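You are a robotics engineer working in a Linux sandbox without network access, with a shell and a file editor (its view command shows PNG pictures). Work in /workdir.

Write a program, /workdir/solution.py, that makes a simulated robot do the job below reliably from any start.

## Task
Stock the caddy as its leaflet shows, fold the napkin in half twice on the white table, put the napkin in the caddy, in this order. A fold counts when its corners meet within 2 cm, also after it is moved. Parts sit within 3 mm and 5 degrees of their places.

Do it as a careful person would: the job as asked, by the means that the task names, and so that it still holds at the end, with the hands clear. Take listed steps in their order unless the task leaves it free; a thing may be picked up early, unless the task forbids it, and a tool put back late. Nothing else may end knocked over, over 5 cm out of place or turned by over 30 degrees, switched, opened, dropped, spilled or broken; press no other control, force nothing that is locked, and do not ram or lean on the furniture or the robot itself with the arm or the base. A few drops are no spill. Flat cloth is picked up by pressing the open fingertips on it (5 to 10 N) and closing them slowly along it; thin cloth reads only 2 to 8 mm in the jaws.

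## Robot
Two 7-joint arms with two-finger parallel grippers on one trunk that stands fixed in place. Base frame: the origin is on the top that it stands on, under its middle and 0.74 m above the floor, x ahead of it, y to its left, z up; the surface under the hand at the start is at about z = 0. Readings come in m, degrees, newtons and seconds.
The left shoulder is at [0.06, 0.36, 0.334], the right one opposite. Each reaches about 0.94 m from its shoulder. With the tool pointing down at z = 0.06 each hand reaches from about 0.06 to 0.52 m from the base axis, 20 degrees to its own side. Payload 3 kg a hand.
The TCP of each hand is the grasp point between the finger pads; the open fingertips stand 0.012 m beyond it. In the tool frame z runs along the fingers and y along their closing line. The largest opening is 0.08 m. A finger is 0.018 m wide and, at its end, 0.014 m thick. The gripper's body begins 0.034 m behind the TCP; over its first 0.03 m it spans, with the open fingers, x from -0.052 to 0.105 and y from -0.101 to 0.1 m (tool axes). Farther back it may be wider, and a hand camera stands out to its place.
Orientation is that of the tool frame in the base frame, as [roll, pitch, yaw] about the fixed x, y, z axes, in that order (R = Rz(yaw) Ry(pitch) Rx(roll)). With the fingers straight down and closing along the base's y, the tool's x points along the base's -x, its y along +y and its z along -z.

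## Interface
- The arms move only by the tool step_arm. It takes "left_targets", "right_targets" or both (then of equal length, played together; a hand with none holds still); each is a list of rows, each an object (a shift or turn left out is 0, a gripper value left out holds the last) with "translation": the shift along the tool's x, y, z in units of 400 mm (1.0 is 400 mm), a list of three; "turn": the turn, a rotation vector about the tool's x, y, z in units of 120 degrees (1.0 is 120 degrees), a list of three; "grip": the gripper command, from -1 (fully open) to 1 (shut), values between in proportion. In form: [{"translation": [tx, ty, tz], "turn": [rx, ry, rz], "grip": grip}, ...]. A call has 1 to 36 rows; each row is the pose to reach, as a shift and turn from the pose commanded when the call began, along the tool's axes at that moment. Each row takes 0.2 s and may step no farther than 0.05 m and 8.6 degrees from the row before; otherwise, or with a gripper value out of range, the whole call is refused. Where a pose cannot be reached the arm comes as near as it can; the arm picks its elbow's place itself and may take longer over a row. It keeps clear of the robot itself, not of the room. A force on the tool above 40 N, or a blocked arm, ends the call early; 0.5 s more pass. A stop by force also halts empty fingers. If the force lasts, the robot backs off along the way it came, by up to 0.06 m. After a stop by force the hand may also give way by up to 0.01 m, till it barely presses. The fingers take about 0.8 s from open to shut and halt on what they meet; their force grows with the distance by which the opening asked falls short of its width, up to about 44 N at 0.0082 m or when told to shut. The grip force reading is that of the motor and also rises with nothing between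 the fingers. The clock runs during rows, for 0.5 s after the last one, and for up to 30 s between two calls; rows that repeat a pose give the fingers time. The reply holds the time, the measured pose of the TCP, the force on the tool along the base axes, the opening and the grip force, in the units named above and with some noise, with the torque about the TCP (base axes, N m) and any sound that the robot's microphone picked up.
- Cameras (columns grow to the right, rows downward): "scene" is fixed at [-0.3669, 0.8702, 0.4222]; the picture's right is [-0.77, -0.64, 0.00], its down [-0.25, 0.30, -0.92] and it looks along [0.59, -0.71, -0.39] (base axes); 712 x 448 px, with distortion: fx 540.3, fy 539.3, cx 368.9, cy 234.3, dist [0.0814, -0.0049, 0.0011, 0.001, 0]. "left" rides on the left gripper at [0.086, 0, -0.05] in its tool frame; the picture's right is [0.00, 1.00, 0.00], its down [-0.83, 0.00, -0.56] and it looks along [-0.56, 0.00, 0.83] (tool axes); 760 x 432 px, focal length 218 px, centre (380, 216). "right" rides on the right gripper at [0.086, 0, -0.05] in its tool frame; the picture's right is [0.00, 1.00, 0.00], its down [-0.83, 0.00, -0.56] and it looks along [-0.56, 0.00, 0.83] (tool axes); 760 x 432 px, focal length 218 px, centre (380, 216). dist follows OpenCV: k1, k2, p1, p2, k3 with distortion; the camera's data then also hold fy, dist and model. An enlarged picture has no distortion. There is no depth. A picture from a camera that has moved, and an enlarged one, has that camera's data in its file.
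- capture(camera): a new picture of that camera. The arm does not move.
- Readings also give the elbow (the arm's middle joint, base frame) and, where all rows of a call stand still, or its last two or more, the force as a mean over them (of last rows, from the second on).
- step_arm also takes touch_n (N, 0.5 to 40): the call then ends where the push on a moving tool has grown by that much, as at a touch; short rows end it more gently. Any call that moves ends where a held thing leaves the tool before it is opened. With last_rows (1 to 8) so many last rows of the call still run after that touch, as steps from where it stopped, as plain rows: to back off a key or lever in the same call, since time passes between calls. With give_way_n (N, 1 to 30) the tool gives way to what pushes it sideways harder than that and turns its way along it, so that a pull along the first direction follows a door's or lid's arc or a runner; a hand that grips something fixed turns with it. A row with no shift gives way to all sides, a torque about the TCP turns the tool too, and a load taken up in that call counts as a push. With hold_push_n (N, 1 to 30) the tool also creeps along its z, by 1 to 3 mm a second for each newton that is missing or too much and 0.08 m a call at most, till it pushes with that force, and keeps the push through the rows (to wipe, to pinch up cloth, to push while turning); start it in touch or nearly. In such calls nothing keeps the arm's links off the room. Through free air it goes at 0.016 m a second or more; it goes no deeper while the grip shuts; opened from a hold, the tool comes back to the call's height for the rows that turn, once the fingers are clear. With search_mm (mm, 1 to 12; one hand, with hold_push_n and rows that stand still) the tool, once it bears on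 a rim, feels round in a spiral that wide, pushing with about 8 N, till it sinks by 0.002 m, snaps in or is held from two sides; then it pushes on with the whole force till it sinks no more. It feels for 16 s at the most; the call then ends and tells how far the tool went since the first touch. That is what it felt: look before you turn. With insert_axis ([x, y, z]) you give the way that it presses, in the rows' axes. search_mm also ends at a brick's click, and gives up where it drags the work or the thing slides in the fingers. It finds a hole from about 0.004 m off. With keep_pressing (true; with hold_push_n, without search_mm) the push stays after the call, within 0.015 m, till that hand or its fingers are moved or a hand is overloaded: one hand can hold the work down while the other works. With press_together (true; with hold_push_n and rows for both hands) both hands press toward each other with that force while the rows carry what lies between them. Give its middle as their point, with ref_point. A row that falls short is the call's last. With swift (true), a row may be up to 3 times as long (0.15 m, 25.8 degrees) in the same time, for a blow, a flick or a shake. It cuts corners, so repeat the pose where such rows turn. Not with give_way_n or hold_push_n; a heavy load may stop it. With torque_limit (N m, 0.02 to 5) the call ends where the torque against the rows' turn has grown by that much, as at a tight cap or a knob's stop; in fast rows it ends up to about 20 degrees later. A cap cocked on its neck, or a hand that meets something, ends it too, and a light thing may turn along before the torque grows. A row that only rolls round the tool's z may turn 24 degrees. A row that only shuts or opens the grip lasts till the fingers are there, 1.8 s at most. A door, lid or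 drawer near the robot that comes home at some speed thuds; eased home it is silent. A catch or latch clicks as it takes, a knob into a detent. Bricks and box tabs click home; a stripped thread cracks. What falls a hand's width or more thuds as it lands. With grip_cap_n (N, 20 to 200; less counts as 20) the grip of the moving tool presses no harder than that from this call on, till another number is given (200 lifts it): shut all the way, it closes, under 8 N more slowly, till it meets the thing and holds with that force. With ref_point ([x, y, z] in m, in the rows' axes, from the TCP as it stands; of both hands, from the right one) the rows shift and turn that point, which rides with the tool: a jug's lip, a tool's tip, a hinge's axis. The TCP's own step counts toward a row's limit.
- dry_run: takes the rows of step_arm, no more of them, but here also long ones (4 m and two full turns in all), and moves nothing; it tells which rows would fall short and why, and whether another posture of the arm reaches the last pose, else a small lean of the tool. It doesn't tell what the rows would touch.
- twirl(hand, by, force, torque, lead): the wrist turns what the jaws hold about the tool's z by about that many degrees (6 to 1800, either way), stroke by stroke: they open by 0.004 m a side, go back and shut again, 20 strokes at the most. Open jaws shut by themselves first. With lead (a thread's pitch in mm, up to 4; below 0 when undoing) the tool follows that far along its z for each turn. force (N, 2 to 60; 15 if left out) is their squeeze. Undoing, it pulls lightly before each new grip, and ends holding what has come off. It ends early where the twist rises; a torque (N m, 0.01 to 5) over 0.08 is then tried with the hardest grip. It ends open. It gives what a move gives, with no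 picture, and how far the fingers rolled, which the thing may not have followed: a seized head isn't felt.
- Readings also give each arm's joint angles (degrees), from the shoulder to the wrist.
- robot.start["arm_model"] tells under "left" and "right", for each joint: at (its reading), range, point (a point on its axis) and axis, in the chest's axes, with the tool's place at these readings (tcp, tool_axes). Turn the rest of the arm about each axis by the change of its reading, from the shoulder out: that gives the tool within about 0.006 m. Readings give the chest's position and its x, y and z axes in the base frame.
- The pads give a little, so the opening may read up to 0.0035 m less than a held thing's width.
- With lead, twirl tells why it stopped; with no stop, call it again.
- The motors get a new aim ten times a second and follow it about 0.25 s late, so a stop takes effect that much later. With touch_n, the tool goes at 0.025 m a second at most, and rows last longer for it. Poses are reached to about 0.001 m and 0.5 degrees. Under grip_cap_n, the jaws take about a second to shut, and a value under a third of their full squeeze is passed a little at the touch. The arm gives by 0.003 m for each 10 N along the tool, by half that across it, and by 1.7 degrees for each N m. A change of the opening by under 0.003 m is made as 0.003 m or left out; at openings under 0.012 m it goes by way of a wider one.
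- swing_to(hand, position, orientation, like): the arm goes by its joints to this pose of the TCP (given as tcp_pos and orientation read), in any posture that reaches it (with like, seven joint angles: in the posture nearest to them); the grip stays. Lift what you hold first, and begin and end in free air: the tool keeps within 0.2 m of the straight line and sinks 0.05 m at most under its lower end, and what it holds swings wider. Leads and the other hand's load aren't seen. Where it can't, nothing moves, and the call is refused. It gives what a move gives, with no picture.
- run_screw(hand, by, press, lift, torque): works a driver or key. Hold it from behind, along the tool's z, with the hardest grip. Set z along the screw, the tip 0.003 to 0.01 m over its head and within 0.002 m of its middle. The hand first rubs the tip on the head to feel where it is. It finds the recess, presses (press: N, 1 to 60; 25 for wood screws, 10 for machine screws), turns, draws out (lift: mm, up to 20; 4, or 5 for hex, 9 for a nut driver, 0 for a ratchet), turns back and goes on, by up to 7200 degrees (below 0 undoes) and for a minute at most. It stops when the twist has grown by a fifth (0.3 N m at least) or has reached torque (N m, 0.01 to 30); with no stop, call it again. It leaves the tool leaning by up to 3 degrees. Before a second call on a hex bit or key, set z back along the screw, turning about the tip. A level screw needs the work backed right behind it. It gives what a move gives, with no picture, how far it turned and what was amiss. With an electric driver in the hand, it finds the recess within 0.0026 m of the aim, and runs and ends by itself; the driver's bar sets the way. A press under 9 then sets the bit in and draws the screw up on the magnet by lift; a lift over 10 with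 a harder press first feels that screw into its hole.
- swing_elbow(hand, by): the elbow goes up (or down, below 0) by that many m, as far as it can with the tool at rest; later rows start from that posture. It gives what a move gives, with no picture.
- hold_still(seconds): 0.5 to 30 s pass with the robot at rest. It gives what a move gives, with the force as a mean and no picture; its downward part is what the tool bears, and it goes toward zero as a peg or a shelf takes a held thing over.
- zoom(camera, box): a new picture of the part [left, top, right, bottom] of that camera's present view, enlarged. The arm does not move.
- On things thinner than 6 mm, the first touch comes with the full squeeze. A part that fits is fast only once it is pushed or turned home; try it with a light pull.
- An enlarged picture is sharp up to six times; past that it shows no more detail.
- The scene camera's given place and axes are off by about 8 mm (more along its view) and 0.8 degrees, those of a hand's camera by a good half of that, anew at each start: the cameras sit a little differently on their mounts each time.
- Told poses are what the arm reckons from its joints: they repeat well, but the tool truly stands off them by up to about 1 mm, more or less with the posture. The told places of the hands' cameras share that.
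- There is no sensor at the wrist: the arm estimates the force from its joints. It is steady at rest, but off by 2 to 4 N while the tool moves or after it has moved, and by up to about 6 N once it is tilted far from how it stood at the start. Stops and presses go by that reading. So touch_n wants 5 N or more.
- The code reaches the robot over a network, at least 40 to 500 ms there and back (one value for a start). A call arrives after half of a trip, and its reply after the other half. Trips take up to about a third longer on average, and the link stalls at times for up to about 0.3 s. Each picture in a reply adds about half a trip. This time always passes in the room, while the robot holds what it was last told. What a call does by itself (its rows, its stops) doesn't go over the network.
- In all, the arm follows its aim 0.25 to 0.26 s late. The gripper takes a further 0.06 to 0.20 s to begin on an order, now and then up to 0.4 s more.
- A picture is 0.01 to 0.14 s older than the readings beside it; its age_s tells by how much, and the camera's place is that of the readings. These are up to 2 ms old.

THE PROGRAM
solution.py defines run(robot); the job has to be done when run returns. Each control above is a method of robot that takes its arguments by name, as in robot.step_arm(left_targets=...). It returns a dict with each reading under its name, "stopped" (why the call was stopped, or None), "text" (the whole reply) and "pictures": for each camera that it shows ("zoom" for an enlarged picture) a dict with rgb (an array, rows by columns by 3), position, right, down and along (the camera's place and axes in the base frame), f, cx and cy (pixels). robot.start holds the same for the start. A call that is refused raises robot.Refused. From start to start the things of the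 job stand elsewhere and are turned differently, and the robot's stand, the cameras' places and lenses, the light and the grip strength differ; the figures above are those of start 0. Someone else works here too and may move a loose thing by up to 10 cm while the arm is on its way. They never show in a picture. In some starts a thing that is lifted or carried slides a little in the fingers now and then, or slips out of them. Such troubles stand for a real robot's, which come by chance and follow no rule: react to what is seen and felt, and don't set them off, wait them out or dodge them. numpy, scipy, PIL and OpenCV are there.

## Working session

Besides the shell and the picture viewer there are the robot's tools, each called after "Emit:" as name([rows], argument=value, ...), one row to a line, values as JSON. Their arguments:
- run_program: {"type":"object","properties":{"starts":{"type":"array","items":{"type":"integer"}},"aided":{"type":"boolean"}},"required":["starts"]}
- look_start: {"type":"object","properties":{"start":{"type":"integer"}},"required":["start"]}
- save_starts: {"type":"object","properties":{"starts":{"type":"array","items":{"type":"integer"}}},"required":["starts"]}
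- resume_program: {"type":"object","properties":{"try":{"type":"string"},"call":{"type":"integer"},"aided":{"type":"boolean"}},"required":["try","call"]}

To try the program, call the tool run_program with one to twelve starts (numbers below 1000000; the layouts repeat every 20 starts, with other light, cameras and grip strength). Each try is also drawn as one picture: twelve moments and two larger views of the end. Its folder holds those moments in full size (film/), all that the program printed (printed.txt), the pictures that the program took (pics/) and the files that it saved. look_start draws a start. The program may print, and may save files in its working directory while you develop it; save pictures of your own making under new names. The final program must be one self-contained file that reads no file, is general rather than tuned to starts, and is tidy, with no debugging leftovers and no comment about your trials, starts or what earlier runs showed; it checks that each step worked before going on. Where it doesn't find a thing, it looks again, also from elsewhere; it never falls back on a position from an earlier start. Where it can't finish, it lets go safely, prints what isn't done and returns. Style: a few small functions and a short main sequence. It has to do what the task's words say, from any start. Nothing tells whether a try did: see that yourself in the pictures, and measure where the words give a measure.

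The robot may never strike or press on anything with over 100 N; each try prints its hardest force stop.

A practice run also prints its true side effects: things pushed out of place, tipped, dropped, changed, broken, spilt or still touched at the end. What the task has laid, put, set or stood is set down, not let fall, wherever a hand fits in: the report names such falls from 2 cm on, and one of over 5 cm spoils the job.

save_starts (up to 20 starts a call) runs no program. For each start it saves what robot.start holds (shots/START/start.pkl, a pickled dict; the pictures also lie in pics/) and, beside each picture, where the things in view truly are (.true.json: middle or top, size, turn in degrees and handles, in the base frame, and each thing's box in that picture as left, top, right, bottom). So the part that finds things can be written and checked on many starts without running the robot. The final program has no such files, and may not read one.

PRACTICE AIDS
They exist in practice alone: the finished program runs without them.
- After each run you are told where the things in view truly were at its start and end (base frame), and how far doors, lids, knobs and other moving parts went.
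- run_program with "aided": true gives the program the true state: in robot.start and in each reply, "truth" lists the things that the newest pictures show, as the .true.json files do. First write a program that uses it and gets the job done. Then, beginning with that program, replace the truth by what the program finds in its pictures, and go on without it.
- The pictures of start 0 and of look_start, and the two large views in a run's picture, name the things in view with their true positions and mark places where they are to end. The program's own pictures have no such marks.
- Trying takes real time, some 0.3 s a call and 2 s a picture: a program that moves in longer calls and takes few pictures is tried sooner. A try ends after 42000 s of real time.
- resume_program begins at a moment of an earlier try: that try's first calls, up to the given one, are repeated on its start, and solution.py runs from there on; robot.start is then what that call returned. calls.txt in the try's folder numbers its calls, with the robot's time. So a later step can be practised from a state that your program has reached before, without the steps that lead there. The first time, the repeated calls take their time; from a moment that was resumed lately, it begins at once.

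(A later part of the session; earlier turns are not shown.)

Emit:
run_program(starts=[138,139,140,141,142,143,144,145,146,147])

```text
start 138: the program ran to its end; ended at 2168 s after 1066 calls; force stops 0; side effects: none; picture: runs/127_start138/film.png
truly, at the start (base frame, m): white salt shaker middle [0.402, -0.447, 0.04], turned 90.0 degrees; black pepper shaker middle [0.402, -0.52, 0.04], turned 90.0 degrees; hot sauce bottle middle [0.402, -0.593, 0.064], turned -90.0 degrees; honey pot middle [0.328, -0.56, 0.031], turned 90.0 degrees; honey pot lid middle [0.328, -0.48, 0.021], turned 90.0 degrees; steel shaker cap middle [0.254, -0.447, 0.014], turned 90.0 degrees; steel shaker cap middle [0.254, -0.52, 0.014], turned 90.0 degrees; black sauce cap middle [0.254, -0.593, 0.015], turned 90.0 degrees; napkin middle [0.411, -0.239, 0.024], its own corners [[0.364, -0.354, 0.004], [0.411, -0.261, 0.001], [0.502, -0.132, 0.001], [0.342, -0.228, 0.006]], 22% lying open; white table top [0.365, -0.085, 0.0], turned -90.0 degrees; caddy top [0.328, -0.52, 0.006], turned -90.0 degrees; wooden table caddy middle [0.357, -0.52, 0.011], turned -90.0 degrees; leaflet middle [0.641, 0.237, 0.133], turned -93.0 degrees
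truly, at the end (base frame, m): white salt shaker middle [0.476, -0.433, 0.04], turned 90.0 degrees; black pepper shaker middle [0.477, -0.49, 0.04], turned 91.0 degrees; hot sauce bottle middle [0.477, -0.55, 0.064], turned -90.0 degrees; honey pot middle [0.476, -0.607, 0.031], turned 89.0 degrees; honey pot lid middle [0.476, -0.608, 0.065], turned 90.0 degrees; steel shaker cap middle [0.477, -0.49, 0.072], turned 90.0 degrees; black sauce cap middle [0.477, -0.55, 0.115], turned 90.0 degrees; napkin middle [0.321, -0.506, 0.01], its own corners [[0.387, -0.413, 0.009], [0.389, -0.415, 0.009], [0.383, -0.425, 0.027], [0.377, -0.423, 0.01]], 26% lying open; white table top [0.365, -0.085, 0.0], turned -90.0 degrees; caddy top [0.328, -0.52, 0.006], turned -90.0 degrees; wooden table caddy middle [0.357, -0.52, 0.011], turned -90.0 degrees; blue shorts middle [0.334, 0.352, 0.04], its own corners (two of the hem, then the upper outer ends) [[0.391, 0.168, 0.034], [0.407, 0.186, 0.042], [0.487, 0.3, 0.033], [0.487, 0.289, 0.042]], the middle of its top edge [0.495, 0.48, 0.048], 33% lying open; folded beige shorts middle [0.346, 0.325, 0.024], turned -89.0 degrees; folded grey shorts middle [0.338, 0.322, 0.008], turned -91.0 degrees; leaflet middle [0.641, 0.237, 0.133], turned -93.0 degrees
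Done: the caddy is stocked and the folded napkin lies in it.

start 139: the program ran to its end; ended at 868 s after 416 calls; force stops 0; side effects: none; picture: runs/127_start139/film.png
truly, at the start (base frame, m): white salt shaker middle [0.402, -0.447, 0.04], turned 90.0 degrees; black pepper shaker middle [0.402, -0.52, 0.04], turned 90.0 degrees; hot sauce bottle middle [0.402, -0.593, 0.064], turned -90.0 degrees; honey pot middle [0.328, -0.56, 0.031], turned 90.0 degrees; honey pot lid middle [0.328, -0.48, 0.021], turned 90.0 degrees; steel shaker cap middle [0.254, -0.447, 0.014], turned 90.0 degrees; steel shaker cap middle [0.254, -0.52, 0.014], turned 90.0 degrees; black sauce cap middle [0.254, -0.593, 0.015], turned 90.0 degrees; napkin middle [0.411, -0.239, 0.024], its own corners [[0.364, -0.354, 0.004], [0.411, -0.261, 0.001], [0.502, -0.132, 0.001], [0.342, -0.228, 0.006]], 22% lying open; white table top [0.365, -0.085, 0.0], turned -90.0 degrees; caddy top [0.328, -0.52, 0.006], turned -90.0 degrees; wooden table caddy middle [0.357, -0.52, 0.011], turned -90.0 degrees; leaflet middle [0.654, 0.254, 0.133], turned -98.0 degrees
truly, at the end (base frame, m): white salt shaker middle [0.478, -0.432, 0.04], turned 96.0 degrees; black pepper shaker middle [0.478, -0.491, 0.04], turned 90.0 degrees; hot sauce bottle middle [0.478, -0.549, 0.064], turned -90.0 degrees; honey pot middle [0.479, -0.607, 0.031], turned 91.0 degrees; honey pot lid middle [0.48, -0.607, 0.065], turned 90.0 degrees; steel shaker cap middle [0.478, -0.432, 0.072], turned 90.0 degrees; steel shaker cap middle [0.478, -0.491, 0.072], turned 90.0 degrees; black sauce cap middle [0.478, -0.549, 0.115], turned 92.0 degrees; napkin middle [0.326, -0.517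, 0.01], its own corners [[0.396, -0.443, 0.014], [0.4, -0.435, 0.017], [0.398, -0.433, 0.012], [0.396, -0.431, 0.011]], 26% lying open; white table top [0.365, -0.085, 0.0], turned -90.0 degrees; caddy top [0.329, -0.52, 0.006], turned -90.0 degrees; wooden table caddy middle [0.358, -0.52, 0.011], turned -90.0 degrees; blue shorts middle [0.334, 0.352, 0.04], its own corners (two of the hem, then the upper outer ends) [[0.391, 0.168, 0.034], [0.407, 0.186, 0.042], [0.487, 0.3, 0.033], [0.487, 0.289, 0.042]], the middle of its top edge [0.495, 0.48, 0.048], 33% lying open; folded beige shorts middle [0.346, 0.325, 0.024], turned -89.0 degrees; folded grey shorts middle [0.338, 0.322, 0.008], turned -91.0 degrees; leaflet middle [0.654, 0.254, 0.133], turned -98.0 degrees
Done: the caddy is stocked and the folded napkin lies in it.

start 140: the program ran to its end; ended at 2037 s after 1001 calls; force stops 0; side effects: none; picture: runs/127_start140/film.png
truly, at the start (base frame, m): white salt shaker middle [0.402, -0.447, 0.04], turned 90.0 degrees; black pepper shaker middle [0.402, -0.52, 0.04], turned 90.0 degrees; hot sauce bottle middle [0.402, -0.593, 0.064], turned -90.0 degrees; honey pot middle [0.328, -0.56, 0.031], turned 90.0 degrees; honey pot lid middle [0.328, -0.48, 0.021], turned 90.0 degrees; steel shaker cap middle [0.254, -0.447, 0.014], turned 90.0 degrees; steel shaker cap middle [0.254, -0.52, 0.014], turned 90.0 degrees; black sauce cap middle [0.254, -0.593, 0.015], turned 90.0 degrees; napkin middle [0.411, -0.239, 0.024], its own corners [[0.364, -0.354, 0.004], [0.411, -0.261, 0.001], [0.502, -0.132, 0.001], [0.342, -0.228, 0.006]], 22% lying open; white table top [0.365, -0.085, 0.0], turned -90.0 degrees; caddy top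 [0.328, -0.52, 0.006], turned -90.0 degrees; wooden table caddy middle [0.357, -0.52, 0.011], turned -90.0 degrees; leaflet middle [0.659, 0.196, 0.133], turned -97.0 degrees
truly, at the end (base frame, m): white salt shaker middle [0.478, -0.432, 0.04], turned 90.0 degrees; black pepper shaker middle [0.478, -0.491, 0.04], turned 91.0 degrees; hot sauce bottle middle [0.478, -0.549, 0.064], turned -89.0 degrees; honey pot middle [0.479, -0.606, 0.031], turned 90.0 degrees; honey pot lid middle [0.48, -0.606, 0.065], turned 90.0 degrees; steel shaker cap middle [0.478, -0.432, 0.072], turned 89.0 degrees; steel shaker cap middle [0.478, -0.491, 0.072], turned 91.0 degrees; black sauce cap middle [0.478, -0.549, 0.115], turned 92.0 degrees; napkin middle [0.327, -0.518, 0.011], its own corners [[0.391, -0.43, 0.024], [0.381, -0.458, 0.013], [0.388, -0.432, 0.011], [0.389, -0.43, 0.011]], 24% lying open; white table top [0.365, -0.085, 0.0], turned -90.0 degrees; caddy top [0.329, -0.52, 0.006], turned -90.0 degrees; wooden table caddy middle [0.358, -0.52, 0.011], turned -90.0 degrees; blue shorts middle [0.334, 0.352, 0.04], its own corners (two of the hem, then the upper outer ends) [[0.391, 0.168, 0.034], [0.407, 0.186, 0.042], [0.487, 0.3, 0.033], [0.487, 0.289, 0.042]], the middle of its top edge [0.495, 0.48, 0.048], 33% lying open; folded beige shorts middle [0.346, 0.325, 0.024], turned -89.0 degrees; folded grey shorts middle [0.338, 0.322, 0.008], turned -91.0 degrees; leaflet middle [0.659, 0.196, 0.133], turned -97.0 degrees
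Done: the caddy is stocked and the folded napkin lies in it.

start 141: the program ran to its end; ended at 1019 s after 528 calls; force stops 0; side effects: none; picture: runs/127_start141/film.png
truly, at the start (base frame, m): white salt shaker middle [0.402, -0.447, 0.04], turned 90.0 degrees; black pepper shaker middle [0.402, -0.52, 0.04], turned 90.0 degrees; hot sauce bottle middle [0.402, -0.593, 0.064], turned -90.0 degrees; honey pot middle [0.328, -0.56, 0.031], turned 90.0 degrees; honey pot lid middle [0.328, -0.48, 0.021], turned 90.0 degrees; steel shaker cap middle [0.254, -0.447, 0.014], turned 90.0 degrees; steel shaker cap middle [0.254, -0.52, 0.014], turned 90.0 degrees; black sauce cap middle [0.254, -0.593, 0.015], turned 90.0 degrees; napkin middle [0.411, -0.239, 0.024], its own corners [[0.364, -0.354, 0.004], [0.411, -0.261, 0.001], [0.502, -0.132, 0.001], [0.342, -0.228, 0.006]], 22% lying open; white table top [0.365, -0.085, 0.0], turned -90.0 degrees; caddy top [0.328, -0.52, 0.006], turned -90.0 degrees; wooden table caddy middle [0.357, -0.52, 0.011], turned -90.0 degrees; leaflet middle [0.632, 0.268, 0.133], turned -95.0 degrees
truly, at the end (base frame, m): white salt shaker middle [0.476, -0.432, 0.04], turned 90.0 degrees; black pepper shaker middle [0.478, -0.491, 0.04], turned 90.0 degrees; hot sauce bottle middle [0.478, -0.548, 0.064], turned -90.0 degrees; honey pot middle [0.477, -0.605, 0.031], turned 90.0 degrees; honey pot lid middle [0.478, -0.606, 0.065], turned 90.0 degrees; steel shaker cap middle [0.478, -0.491, 0.072], turned 89.0 degrees; black sauce cap middle [0.478, -0.548, 0.115], turned 94.0 degrees; napkin middle [0.316, -0.516, 0.01], its own corners [[0.372, -0.422, 0.009], [0.368, -0.425, 0.019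], [0.371, -0.427, 0.02], [0.376, -0.419, 0.008]], 25% lying open; caddy top [0.328, -0.52, 0.006], turned -90.0 degrees; wooden table caddy middle [0.357, -0.52, 0.011], turned -90.0 degrees; blue shorts middle [0.334, 0.352, 0.04], its own corners (two of the hem, then the upper outer ends) [[0.391, 0.168, 0.034], [0.407, 0.186, 0.042], [0.487, 0.3, 0.033], [0.487, 0.289, 0.042]], the middle of its top edge [0.495, 0.48, 0.048], 33% lying open; folded beige shorts middle [0.346, 0.325, 0.024], turned -89.0 degrees; folded grey shorts middle [0.338, 0.322, 0.008], turned -91.0 degrees; leaflet middle [0.632, 0.268, 0.133], turned -95.0 degrees
Done: the caddy is stocked and the folded napkin lies in it.

start 142: the program ran to its end; ended at 1083 s after 547 calls; force stops 0; side effects: none; picture: runs/127_start142/film.png
truly, at the start (base frame, m): white salt shaker middle [0.402, -0.447, 0.04], turned 90.0 degrees; black pepper shaker middle [0.402, -0.52, 0.04], turned 90.0 degrees; hot sauce bottle middle [0.402, -0.593, 0.064], turned -90.0 degrees; honey pot middle [0.328, -0.56, 0.031], turned 90.0 degrees; honey pot lid middle [0.328, -0.48, 0.021], turned 90.0 degrees; steel shaker cap middle [0.254, -0.447, 0.014], turned 90.0 degrees; steel shaker cap middle [0.254, -0.52, 0.014], turned 90.0 degrees; black sauce cap middle [0.254, -0.593, 0.015], turned 90.0 degrees; napkin middle [0.411, -0.239, 0.024], its own corners [[0.364, -0.354, 0.004], [0.411, -0.261, 0.001], [0.502, -0.132, 0.001], [0.342, -0.228, 0.006]], 22% lying open; white table top [0.365, -0.085, 0.0], turned -90.0 degrees; caddy top [0.328, -0.52, 0.006], turned -90.0 degrees; wooden table caddy middle [0.357, -0.52, 0.011], turned -90.0 degrees; leaflet middle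 [0.632, 0.228, 0.133], turned -94.0 degrees
truly, at the end (base frame, m): white salt shaker middle [0.477, -0.432, 0.04], turned 91.0 degrees; black pepper shaker middle [0.478, -0.491, 0.04], turned 90.0 degrees; hot sauce bottle middle [0.478, -0.549, 0.064], turned -90.0 degrees; honey pot middle [0.479, -0.607, 0.031], turned 90.0 degrees; honey pot lid middle [0.479, -0.607, 0.065], turned 90.0 degrees; steel shaker cap middle [0.477, -0.432, 0.072], turned 91.0 degrees; steel shaker cap middle [0.478, -0.491, 0.072], turned 90.0 degrees; black sauce cap middle [0.478, -0.549, 0.115], turned 90.0 degrees; napkin middle [0.323, -0.515, 0.01], its own corners [[0.386, -0.43, 0.017], [0.384, -0.428, 0.017], [0.393, -0.422, 0.01], [0.392, -0.423, 0.009]], 25% lying open; white table top [0.365, -0.085, 0.0], turned -90.0 degrees; caddy top [0.328, -0.52, 0.006], turned -90.0 degrees; wooden table caddy middle [0.357, -0.52, 0.011], turned -90.0 degrees; blue shorts middle [0.334, 0.352, 0.04], its own corners (two of the hem, then the upper outer ends) [[0.391, 0.168, 0.034], [0.407, 0.186, 0.042], [0.487, 0.3, 0.033], [0.487, 0.289, 0.042]], the middle of its top edge [0.495, 0.48, 0.048], 33% lying open; folded beige shorts middle [0.346, 0.325, 0.024], turned -89.0 degrees; folded grey shorts middle [0.338, 0.322, 0.008], turned -91.0 degrees; leaflet middle [0.632, 0.228, 0.133], turned -94.0 degrees
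Done: the caddy is stocked and the folded napkin lies in it.

start 143: the program ran to its end; ended at 2229 s after 1055 calls; force stops 1, the hardest at 48 N; side effects: none; picture: runs/127_start143/film.png
truly, at the start (base frame, m): white salt shaker middle [0.402, -0.447, 0.04], turned 90.0 degrees; black pepper shaker middle [0.402, -0.52, 0.04], turned 90.0 degrees; hot sauce bottle middle [0.402, -0.593, 0.064], turned -90.0 degrees; honey pot middle [0.328, -0.56, 0.031], turned 90.0 degrees; honey pot lid middle [0.328, -0.48, 0.021], turned 90.0 degrees; steel shaker cap middle [0.254, -0.447, 0.014], turned 90.0 degrees; steel shaker cap middle [0.254, -0.52, 0.014], turned 90.0 degrees; black sauce cap middle [0.254, -0.593, 0.015], turned 90.0 degrees; napkin middle [0.411, -0.239, 0.024], its own corners [[0.364, -0.354, 0.004], [0.411, -0.261, 0.001], [0.502, -0.132, 0.001], [0.342, -0.228, 0.006]], 22% lying open; white table top [0.365, -0.085, 0.0], turned -90.0 degrees; caddy top [0.328, -0.52, 0.006], turned -90.0 degrees; wooden table caddy middle [0.357, -0.52, 0.011], turned -90.0 degrees; leaflet middle [0.643, 0.222, 0.133], turned -90.0 degrees
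truly, at the end (base frame, m): white salt shaker middle [0.477, -0.433, 0.04], turned 90.0 degrees; black pepper shaker middle [0.478, -0.491, 0.04], turned 91.0 degrees; hot sauce bottle middle [0.478, -0.549, 0.064], turned -90.0 degrees; honey pot middle [0.477, -0.606, 0.031], turned 90.0 degrees; honey pot lid middle [0.478, -0.606, 0.065], turned 90.0 degrees; steel shaker cap middle [0.477, -0.433, 0.072], turned 90.0 degrees; steel shaker cap middle [0.478, -0.491, 0.072], turned 90.0 degrees; black sauce cap middle [0.478, -0.549, 0.115], turned 90.0 degrees; napkin middle [0.311, -0.507, 0.011], its own corners [[0.368, -0.415, 0.01], [0.358, -0.413, 0.019], [0.358, -0.412, 0.021], [0.368, -0.415, 0.009]], 25% lying open; caddy top [0.328, -0.52, 0.006], turned -90.0 degrees; wooden table caddy middle [0.357, -0.52, 0.011], turned -90.0 degrees; blue shorts middle [0.334, 0.352, 0.04], its own corners (two of the hem, then the upper outer ends) [[0.391, 0.168, 0.034], [0.407, 0.186, 0.042], [0.487, 0.3, 0.033], [0.487, 0.289, 0.042]], the middle of its top edge [0.495, 0.48, 0.048], 33% lying open; folded beige shorts middle [0.346, 0.325, 0.024], turned -89.0 degrees; folded grey shorts middle [0.338, 0.322, 0.008], turned -91.0 degrees; leaflet middle [0.643, 0.222, 0.133], turned -90.0 degrees
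Done: the caddy is stocked and the folded napkin lies in it.

start 144: the program ran to its end; ended at 706 s after 372 calls; force stops 0; side effects: none; picture: runs/127_start144/film.png
truly, at the start (base frame, m): white salt shaker middle [0.402, -0.447, 0.04], turned 90.0 degrees; black pepper shaker middle [0.402, -0.52, 0.04], turned 90.0 degrees; hot sauce bottle middle [0.402, -0.593, 0.064], turned -90.0 degrees; honey pot middle [0.328, -0.56, 0.031], turned 90.0 degrees; honey pot lid middle [0.328, -0.48, 0.021], turned 90.0 degrees; steel shaker cap middle [0.254, -0.447, 0.014], turned 90.0 degrees; steel shaker cap middle [0.254, -0.52, 0.014], turned 90.0 degrees; black sauce cap middle [0.254, -0.593, 0.015], turned 90.0 degrees; napkin middle [0.411, -0.239, 0.024], its own corners [[0.364, -0.354, 0.004], [0.411, -0.261, 0.001], [0.502, -0.132, 0.001], [0.342, -0.228, 0.006]], 22% lying open; white table top [0.365, -0.085, 0.0], turned -90.0 degrees; caddy top [0.328, -0.52, 0.006], turned -90.0 degrees; wooden table caddy middle [0.357, -0.52, 0.011], turned -90.0 degrees; leaflet middle [0.649, 0.197, 0.133], turned -92.0 degrees
truly, at the end (base frame, m): white salt shaker middle [0.478, -0.432, 0.04], turned 91.0 degrees; black pepper shaker middle [0.478, -0.491, 0.04], turned 90.0 degrees; hot sauce bottle middle [0.478, -0.549, 0.064], turned -90.0 degrees; honey pot middle [0.478, -0.607, 0.031], turned 90.0 degrees; honey pot lid middle [0.479, -0.607, 0.065], turned 90.0 degrees; steel shaker cap middle [0.478, -0.432, 0.072], turned 90.0 degrees; steel shaker cap middle [0.478, -0.491, 0.072], turned 89.0 degrees; black sauce cap middle [0.478, -0.549, 0.115], turned 89.0 degrees; napkin middle [0.324, -0.514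, 0.01], its own corners [[0.385, -0.435, 0.018], [0.39, -0.427, 0.017], [0.394, -0.422, 0.012], [0.394, -0.422, 0.008]], 25% lying open; caddy top [0.329, -0.52, 0.006], turned -90.0 degrees; wooden table caddy middle [0.358, -0.52, 0.011], turned -90.0 degrees; blue shorts middle [0.334, 0.352, 0.04], its own corners (two of the hem, then the upper outer ends) [[0.391, 0.168, 0.034], [0.407, 0.186, 0.042], [0.487, 0.3, 0.033], [0.487, 0.289, 0.042]], the middle of its top edge [0.495, 0.48, 0.048], 33% lying open; folded beige shorts middle [0.346, 0.325, 0.024], turned -89.0 degrees; folded grey shorts middle [0.338, 0.322, 0.008], turned -91.0 degrees; leaflet middle [0.649, 0.197, 0.133], turned -92.0 degrees
Done: the caddy is stocked and the folded napkin lies in it.

start 145: the program ran to its end; ended at 644 s after 332 calls; force stops 0; side effects: none; picture: runs/127_start145/film.png
truly, at the start (base frame, m): white salt shaker middle [0.402, -0.447, 0.04], turned 90.0 degrees; black pepper shaker middle [0.402, -0.52, 0.04], turned 90.0 degrees; hot sauce bottle middle [0.402, -0.593, 0.064], turned -90.0 degrees; honey pot middle [0.328, -0.56, 0.031], turned 90.0 degrees; honey pot lid middle [0.328, -0.48, 0.021], turned 90.0 degrees; steel shaker cap middle [0.254, -0.447, 0.014], turned 90.0 degrees; steel shaker cap middle [0.254, -0.52, 0.014], turned 90.0 degrees; black sauce cap middle [0.254, -0.593, 0.015], turned 90.0 degrees; napkin middle [0.411, -0.239, 0.024], its own corners [[0.364, -0.354, 0.004], [0.411, -0.261, 0.001], [0.502, -0.132, 0.001], [0.342, -0.228, 0.006]], 22% lying open; white table top [0.365, -0.085, 0.0], turned -90.0 degrees; caddy top [0.328, -0.52, 0.006], turned -90.0 degrees; wooden table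 caddy middle [0.357, -0.52, 0.011], turned -90.0 degrees; leaflet middle [0.651, 0.173, 0.133], turned -89.0 degrees
truly, at the end (base frame, m): white salt shaker middle [0.478, -0.433, 0.04], turned 90.0 degrees; black pepper shaker middle [0.478, -0.491, 0.04], turned 91.0 degrees; hot sauce bottle middle [0.478, -0.549, 0.064], turned -91.0 degrees; honey pot middle [0.478, -0.608, 0.031], turned 90.0 degrees; honey pot lid middle [0.479, -0.608, 0.065], turned 89.0 degrees; steel shaker cap middle [0.478, -0.433, 0.072], turned 90.0 degrees; steel shaker cap middle [0.478, -0.491, 0.072], turned 90.0 degrees; black sauce cap middle [0.478, -0.549, 0.115], turned 90.0 degrees; napkin middle [0.312, -0.51, 0.01], its own corners [[0.363, -0.423, 0.017], [0.36, -0.417, 0.015], [0.373, -0.414, 0.009], [0.371, -0.41, 0.008]], 26% lying open; caddy top [0.328, -0.52, 0.006], turned -90.0 degrees; wooden table caddy middle [0.357, -0.52, 0.011], turned -90.0 degrees; blue shorts middle [0.334, 0.352, 0.04], its own corners (two of the hem, then the upper outer ends) [[0.391, 0.168, 0.034], [0.407, 0.186, 0.042], [0.487, 0.3, 0.033], [0.487, 0.289, 0.042]], the middle of its top edge [0.495, 0.48, 0.048], 33% lying open; folded beige shorts middle [0.346, 0.325, 0.024], turned -89.0 degrees; folded grey shorts middle [0.338, 0.322, 0.008], turned -91.0 degrees; leaflet middle [0.651, 0.173, 0.133], turned -89.0 degrees
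Done: the caddy is stocked and the folded napkin lies in it.

start 146: the program ran to its end; ended at 869 s after 457 calls; force stops 0; side effects: none; picture: runs/127_start146/film.png
truly, at the start (base frame, m): white salt shaker middle [0.402, -0.447, 0.04], turned 90.0 degrees; black pepper shaker middle [0.402, -0.52, 0.04], turned 90.0 degrees; hot sauce bottle middle [0.402, -0.593, 0.064], turned -90.0 degrees; honey pot middle [0.328, -0.56, 0.031], turned 90.0 degrees; honey pot lid middle [0.328, -0.48, 0.021], turned 90.0 degrees; steel shaker cap middle [0.254, -0.447, 0.014], turned 90.0 degrees; steel shaker cap middle [0.254, -0.52, 0.014], turned 90.0 degrees; black sauce cap middle [0.254, -0.593, 0.015], turned 90.0 degrees; napkin middle [0.411, -0.239, 0.024], its own corners [[0.364, -0.354, 0.004], [0.411, -0.261, 0.001], [0.502, -0.132, 0.001], [0.342, -0.228, 0.006]], 22% lying open; white table top [0.365, -0.085, 0.0], turned -90.0 degrees; caddy top [0.328, -0.52, 0.006], turned -90.0 degrees; wooden table caddy middle [0.357, -0.52, 0.011], turned -90.0 degrees; leaflet middle [0.67, 0.295, 0.133], turned -87.0 degrees
truly, at the end (base frame, m): white salt shaker middle [0.477, -0.432, 0.04], turned 90.0 degrees; black pepper shaker middle [0.478, -0.491, 0.04], turned 91.0 degrees; hot sauce bottle middle [0.478, -0.549, 0.064], turned -90.0 degrees; honey pot middle [0.478, -0.607, 0.031], turned 91.0 degrees; honey pot lid middle [0.479, -0.607, 0.065], turned 90.0 degrees; steel shaker cap middle [0.477, -0.432, 0.072], turned 90.0 degrees; steel shaker cap middle [0.478, -0.491, 0.072], turned 90.0 degrees; black sauce cap middle [0.478, -0.549, 0.115], turned 90.0 degrees; napkin middle [0.313, -0.51,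 0.01], its own corners [[0.359, -0.423, 0.019], [0.363, -0.419, 0.021], [0.369, -0.409, 0.012], [0.372, -0.411, 0.007]], 26% lying open; caddy top [0.328, -0.52, 0.006], turned -90.0 degrees; wooden table caddy middle [0.357, -0.52, 0.011], turned -90.0 degrees; blue shorts middle [0.334, 0.352, 0.04], its own corners (two of the hem, then the upper outer ends) [[0.391, 0.168, 0.034], [0.407, 0.186, 0.042], [0.487, 0.3, 0.033], [0.487, 0.289, 0.042]], the middle of its top edge [0.495, 0.48, 0.048], 33% lying open; folded beige shorts middle [0.346, 0.325, 0.024], turned -89.0 degrees; folded grey shorts middle [0.338, 0.322, 0.008], turned -91.0 degrees; leaflet middle [0.67, 0.295, 0.133], turned -87.0 degrees
Done: the caddy is stocked and the folded napkin lies in it.

start 147: the program ran to its end; ended at 636 s after 330 calls; force stops 0; side effects: none; picture: runs/127_start147/film.png
truly, at the start (base frame, m): white salt shaker middle [0.402, -0.447, 0.04], turned 90.0 degrees; black pepper shaker middle [0.402, -0.52, 0.04], turned 90.0 degrees; hot sauce bottle middle [0.402, -0.593, 0.064], turned -90.0 degrees; honey pot middle [0.328, -0.56, 0.031], turned 90.0 degrees; honey pot lid middle [0.328, -0.48, 0.021], turned 90.0 degrees; steel shaker cap middle [0.254, -0.447, 0.014], turned 90.0 degrees; steel shaker cap middle [0.254, -0.52, 0.014], turned 90.0 degrees; black sauce cap middle [0.254, -0.593, 0.015], turned 90.0 degrees; napkin middle [0.411, -0.239, 0.024], its own corners [[0.364, -0.354, 0.004], [0.411, -0.261, 0.001], [0.502, -0.132, 0.001], [0.342, -0.228, 0.006]], 22% lying open; white table top [0.365, -0.085, 0.0], turned -90.0 degrees; caddy top [0.328, -0.52, 0.006], turned -90.0 degrees; wooden table caddy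 middle [0.357, -0.52, 0.011], turned -90.0 degrees; leaflet middle [0.639, 0.263, 0.133], turned -93.0 degrees
truly, at the end (base frame, m): white salt shaker middle [0.477, -0.432, 0.04], turned 90.0 degrees; black pepper shaker middle [0.478, -0.491, 0.04], turned 91.0 degrees; hot sauce bottle middle [0.478, -0.549, 0.064], turned -90.0 degrees; honey pot middle [0.478, -0.606, 0.031], turned 90.0 degrees; honey pot lid middle [0.478, -0.607, 0.065], turned 94.0 degrees; steel shaker cap middle [0.477, -0.432, 0.072], turned 90.0 degrees; steel shaker cap middle [0.478, -0.491, 0.072], turned 89.0 degrees; black sauce cap middle [0.478, -0.549, 0.115], turned 90.0 degrees; napkin middle [0.311, -0.503, 0.01], its own corners [[0.357, -0.412, 0.019], [0.354, -0.408, 0.021], [0.363, -0.406, 0.022], [0.362, -0.406, 0.02]], 26% lying open; white table top [0.365, -0.085, 0.0], turned -90.0 degrees; caddy top [0.328, -0.52, 0.006], turned -90.0 degrees; wooden table caddy middle [0.357, -0.52, 0.011], turned -90.0 degrees; blue shorts middle [0.334, 0.352, 0.04], its own corners (two of the hem, then the upper outer ends) [[0.391, 0.168, 0.034], [0.407, 0.186, 0.042], [0.487, 0.3, 0.033], [0.487, 0.289, 0.042]], the middle of its top edge [0.495, 0.48, 0.048], 33% lying open; folded beige shorts middle [0.346, 0.325, 0.024], turned -89.0 degrees; folded grey shorts middle [0.338, 0.322, 0.008], turned -91.0 degrees; leaflet middle [0.639, 0.263, 0.133], turned -93.0 degrees
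Done: the caddy is stocked and the folded napkin lies in it.
```

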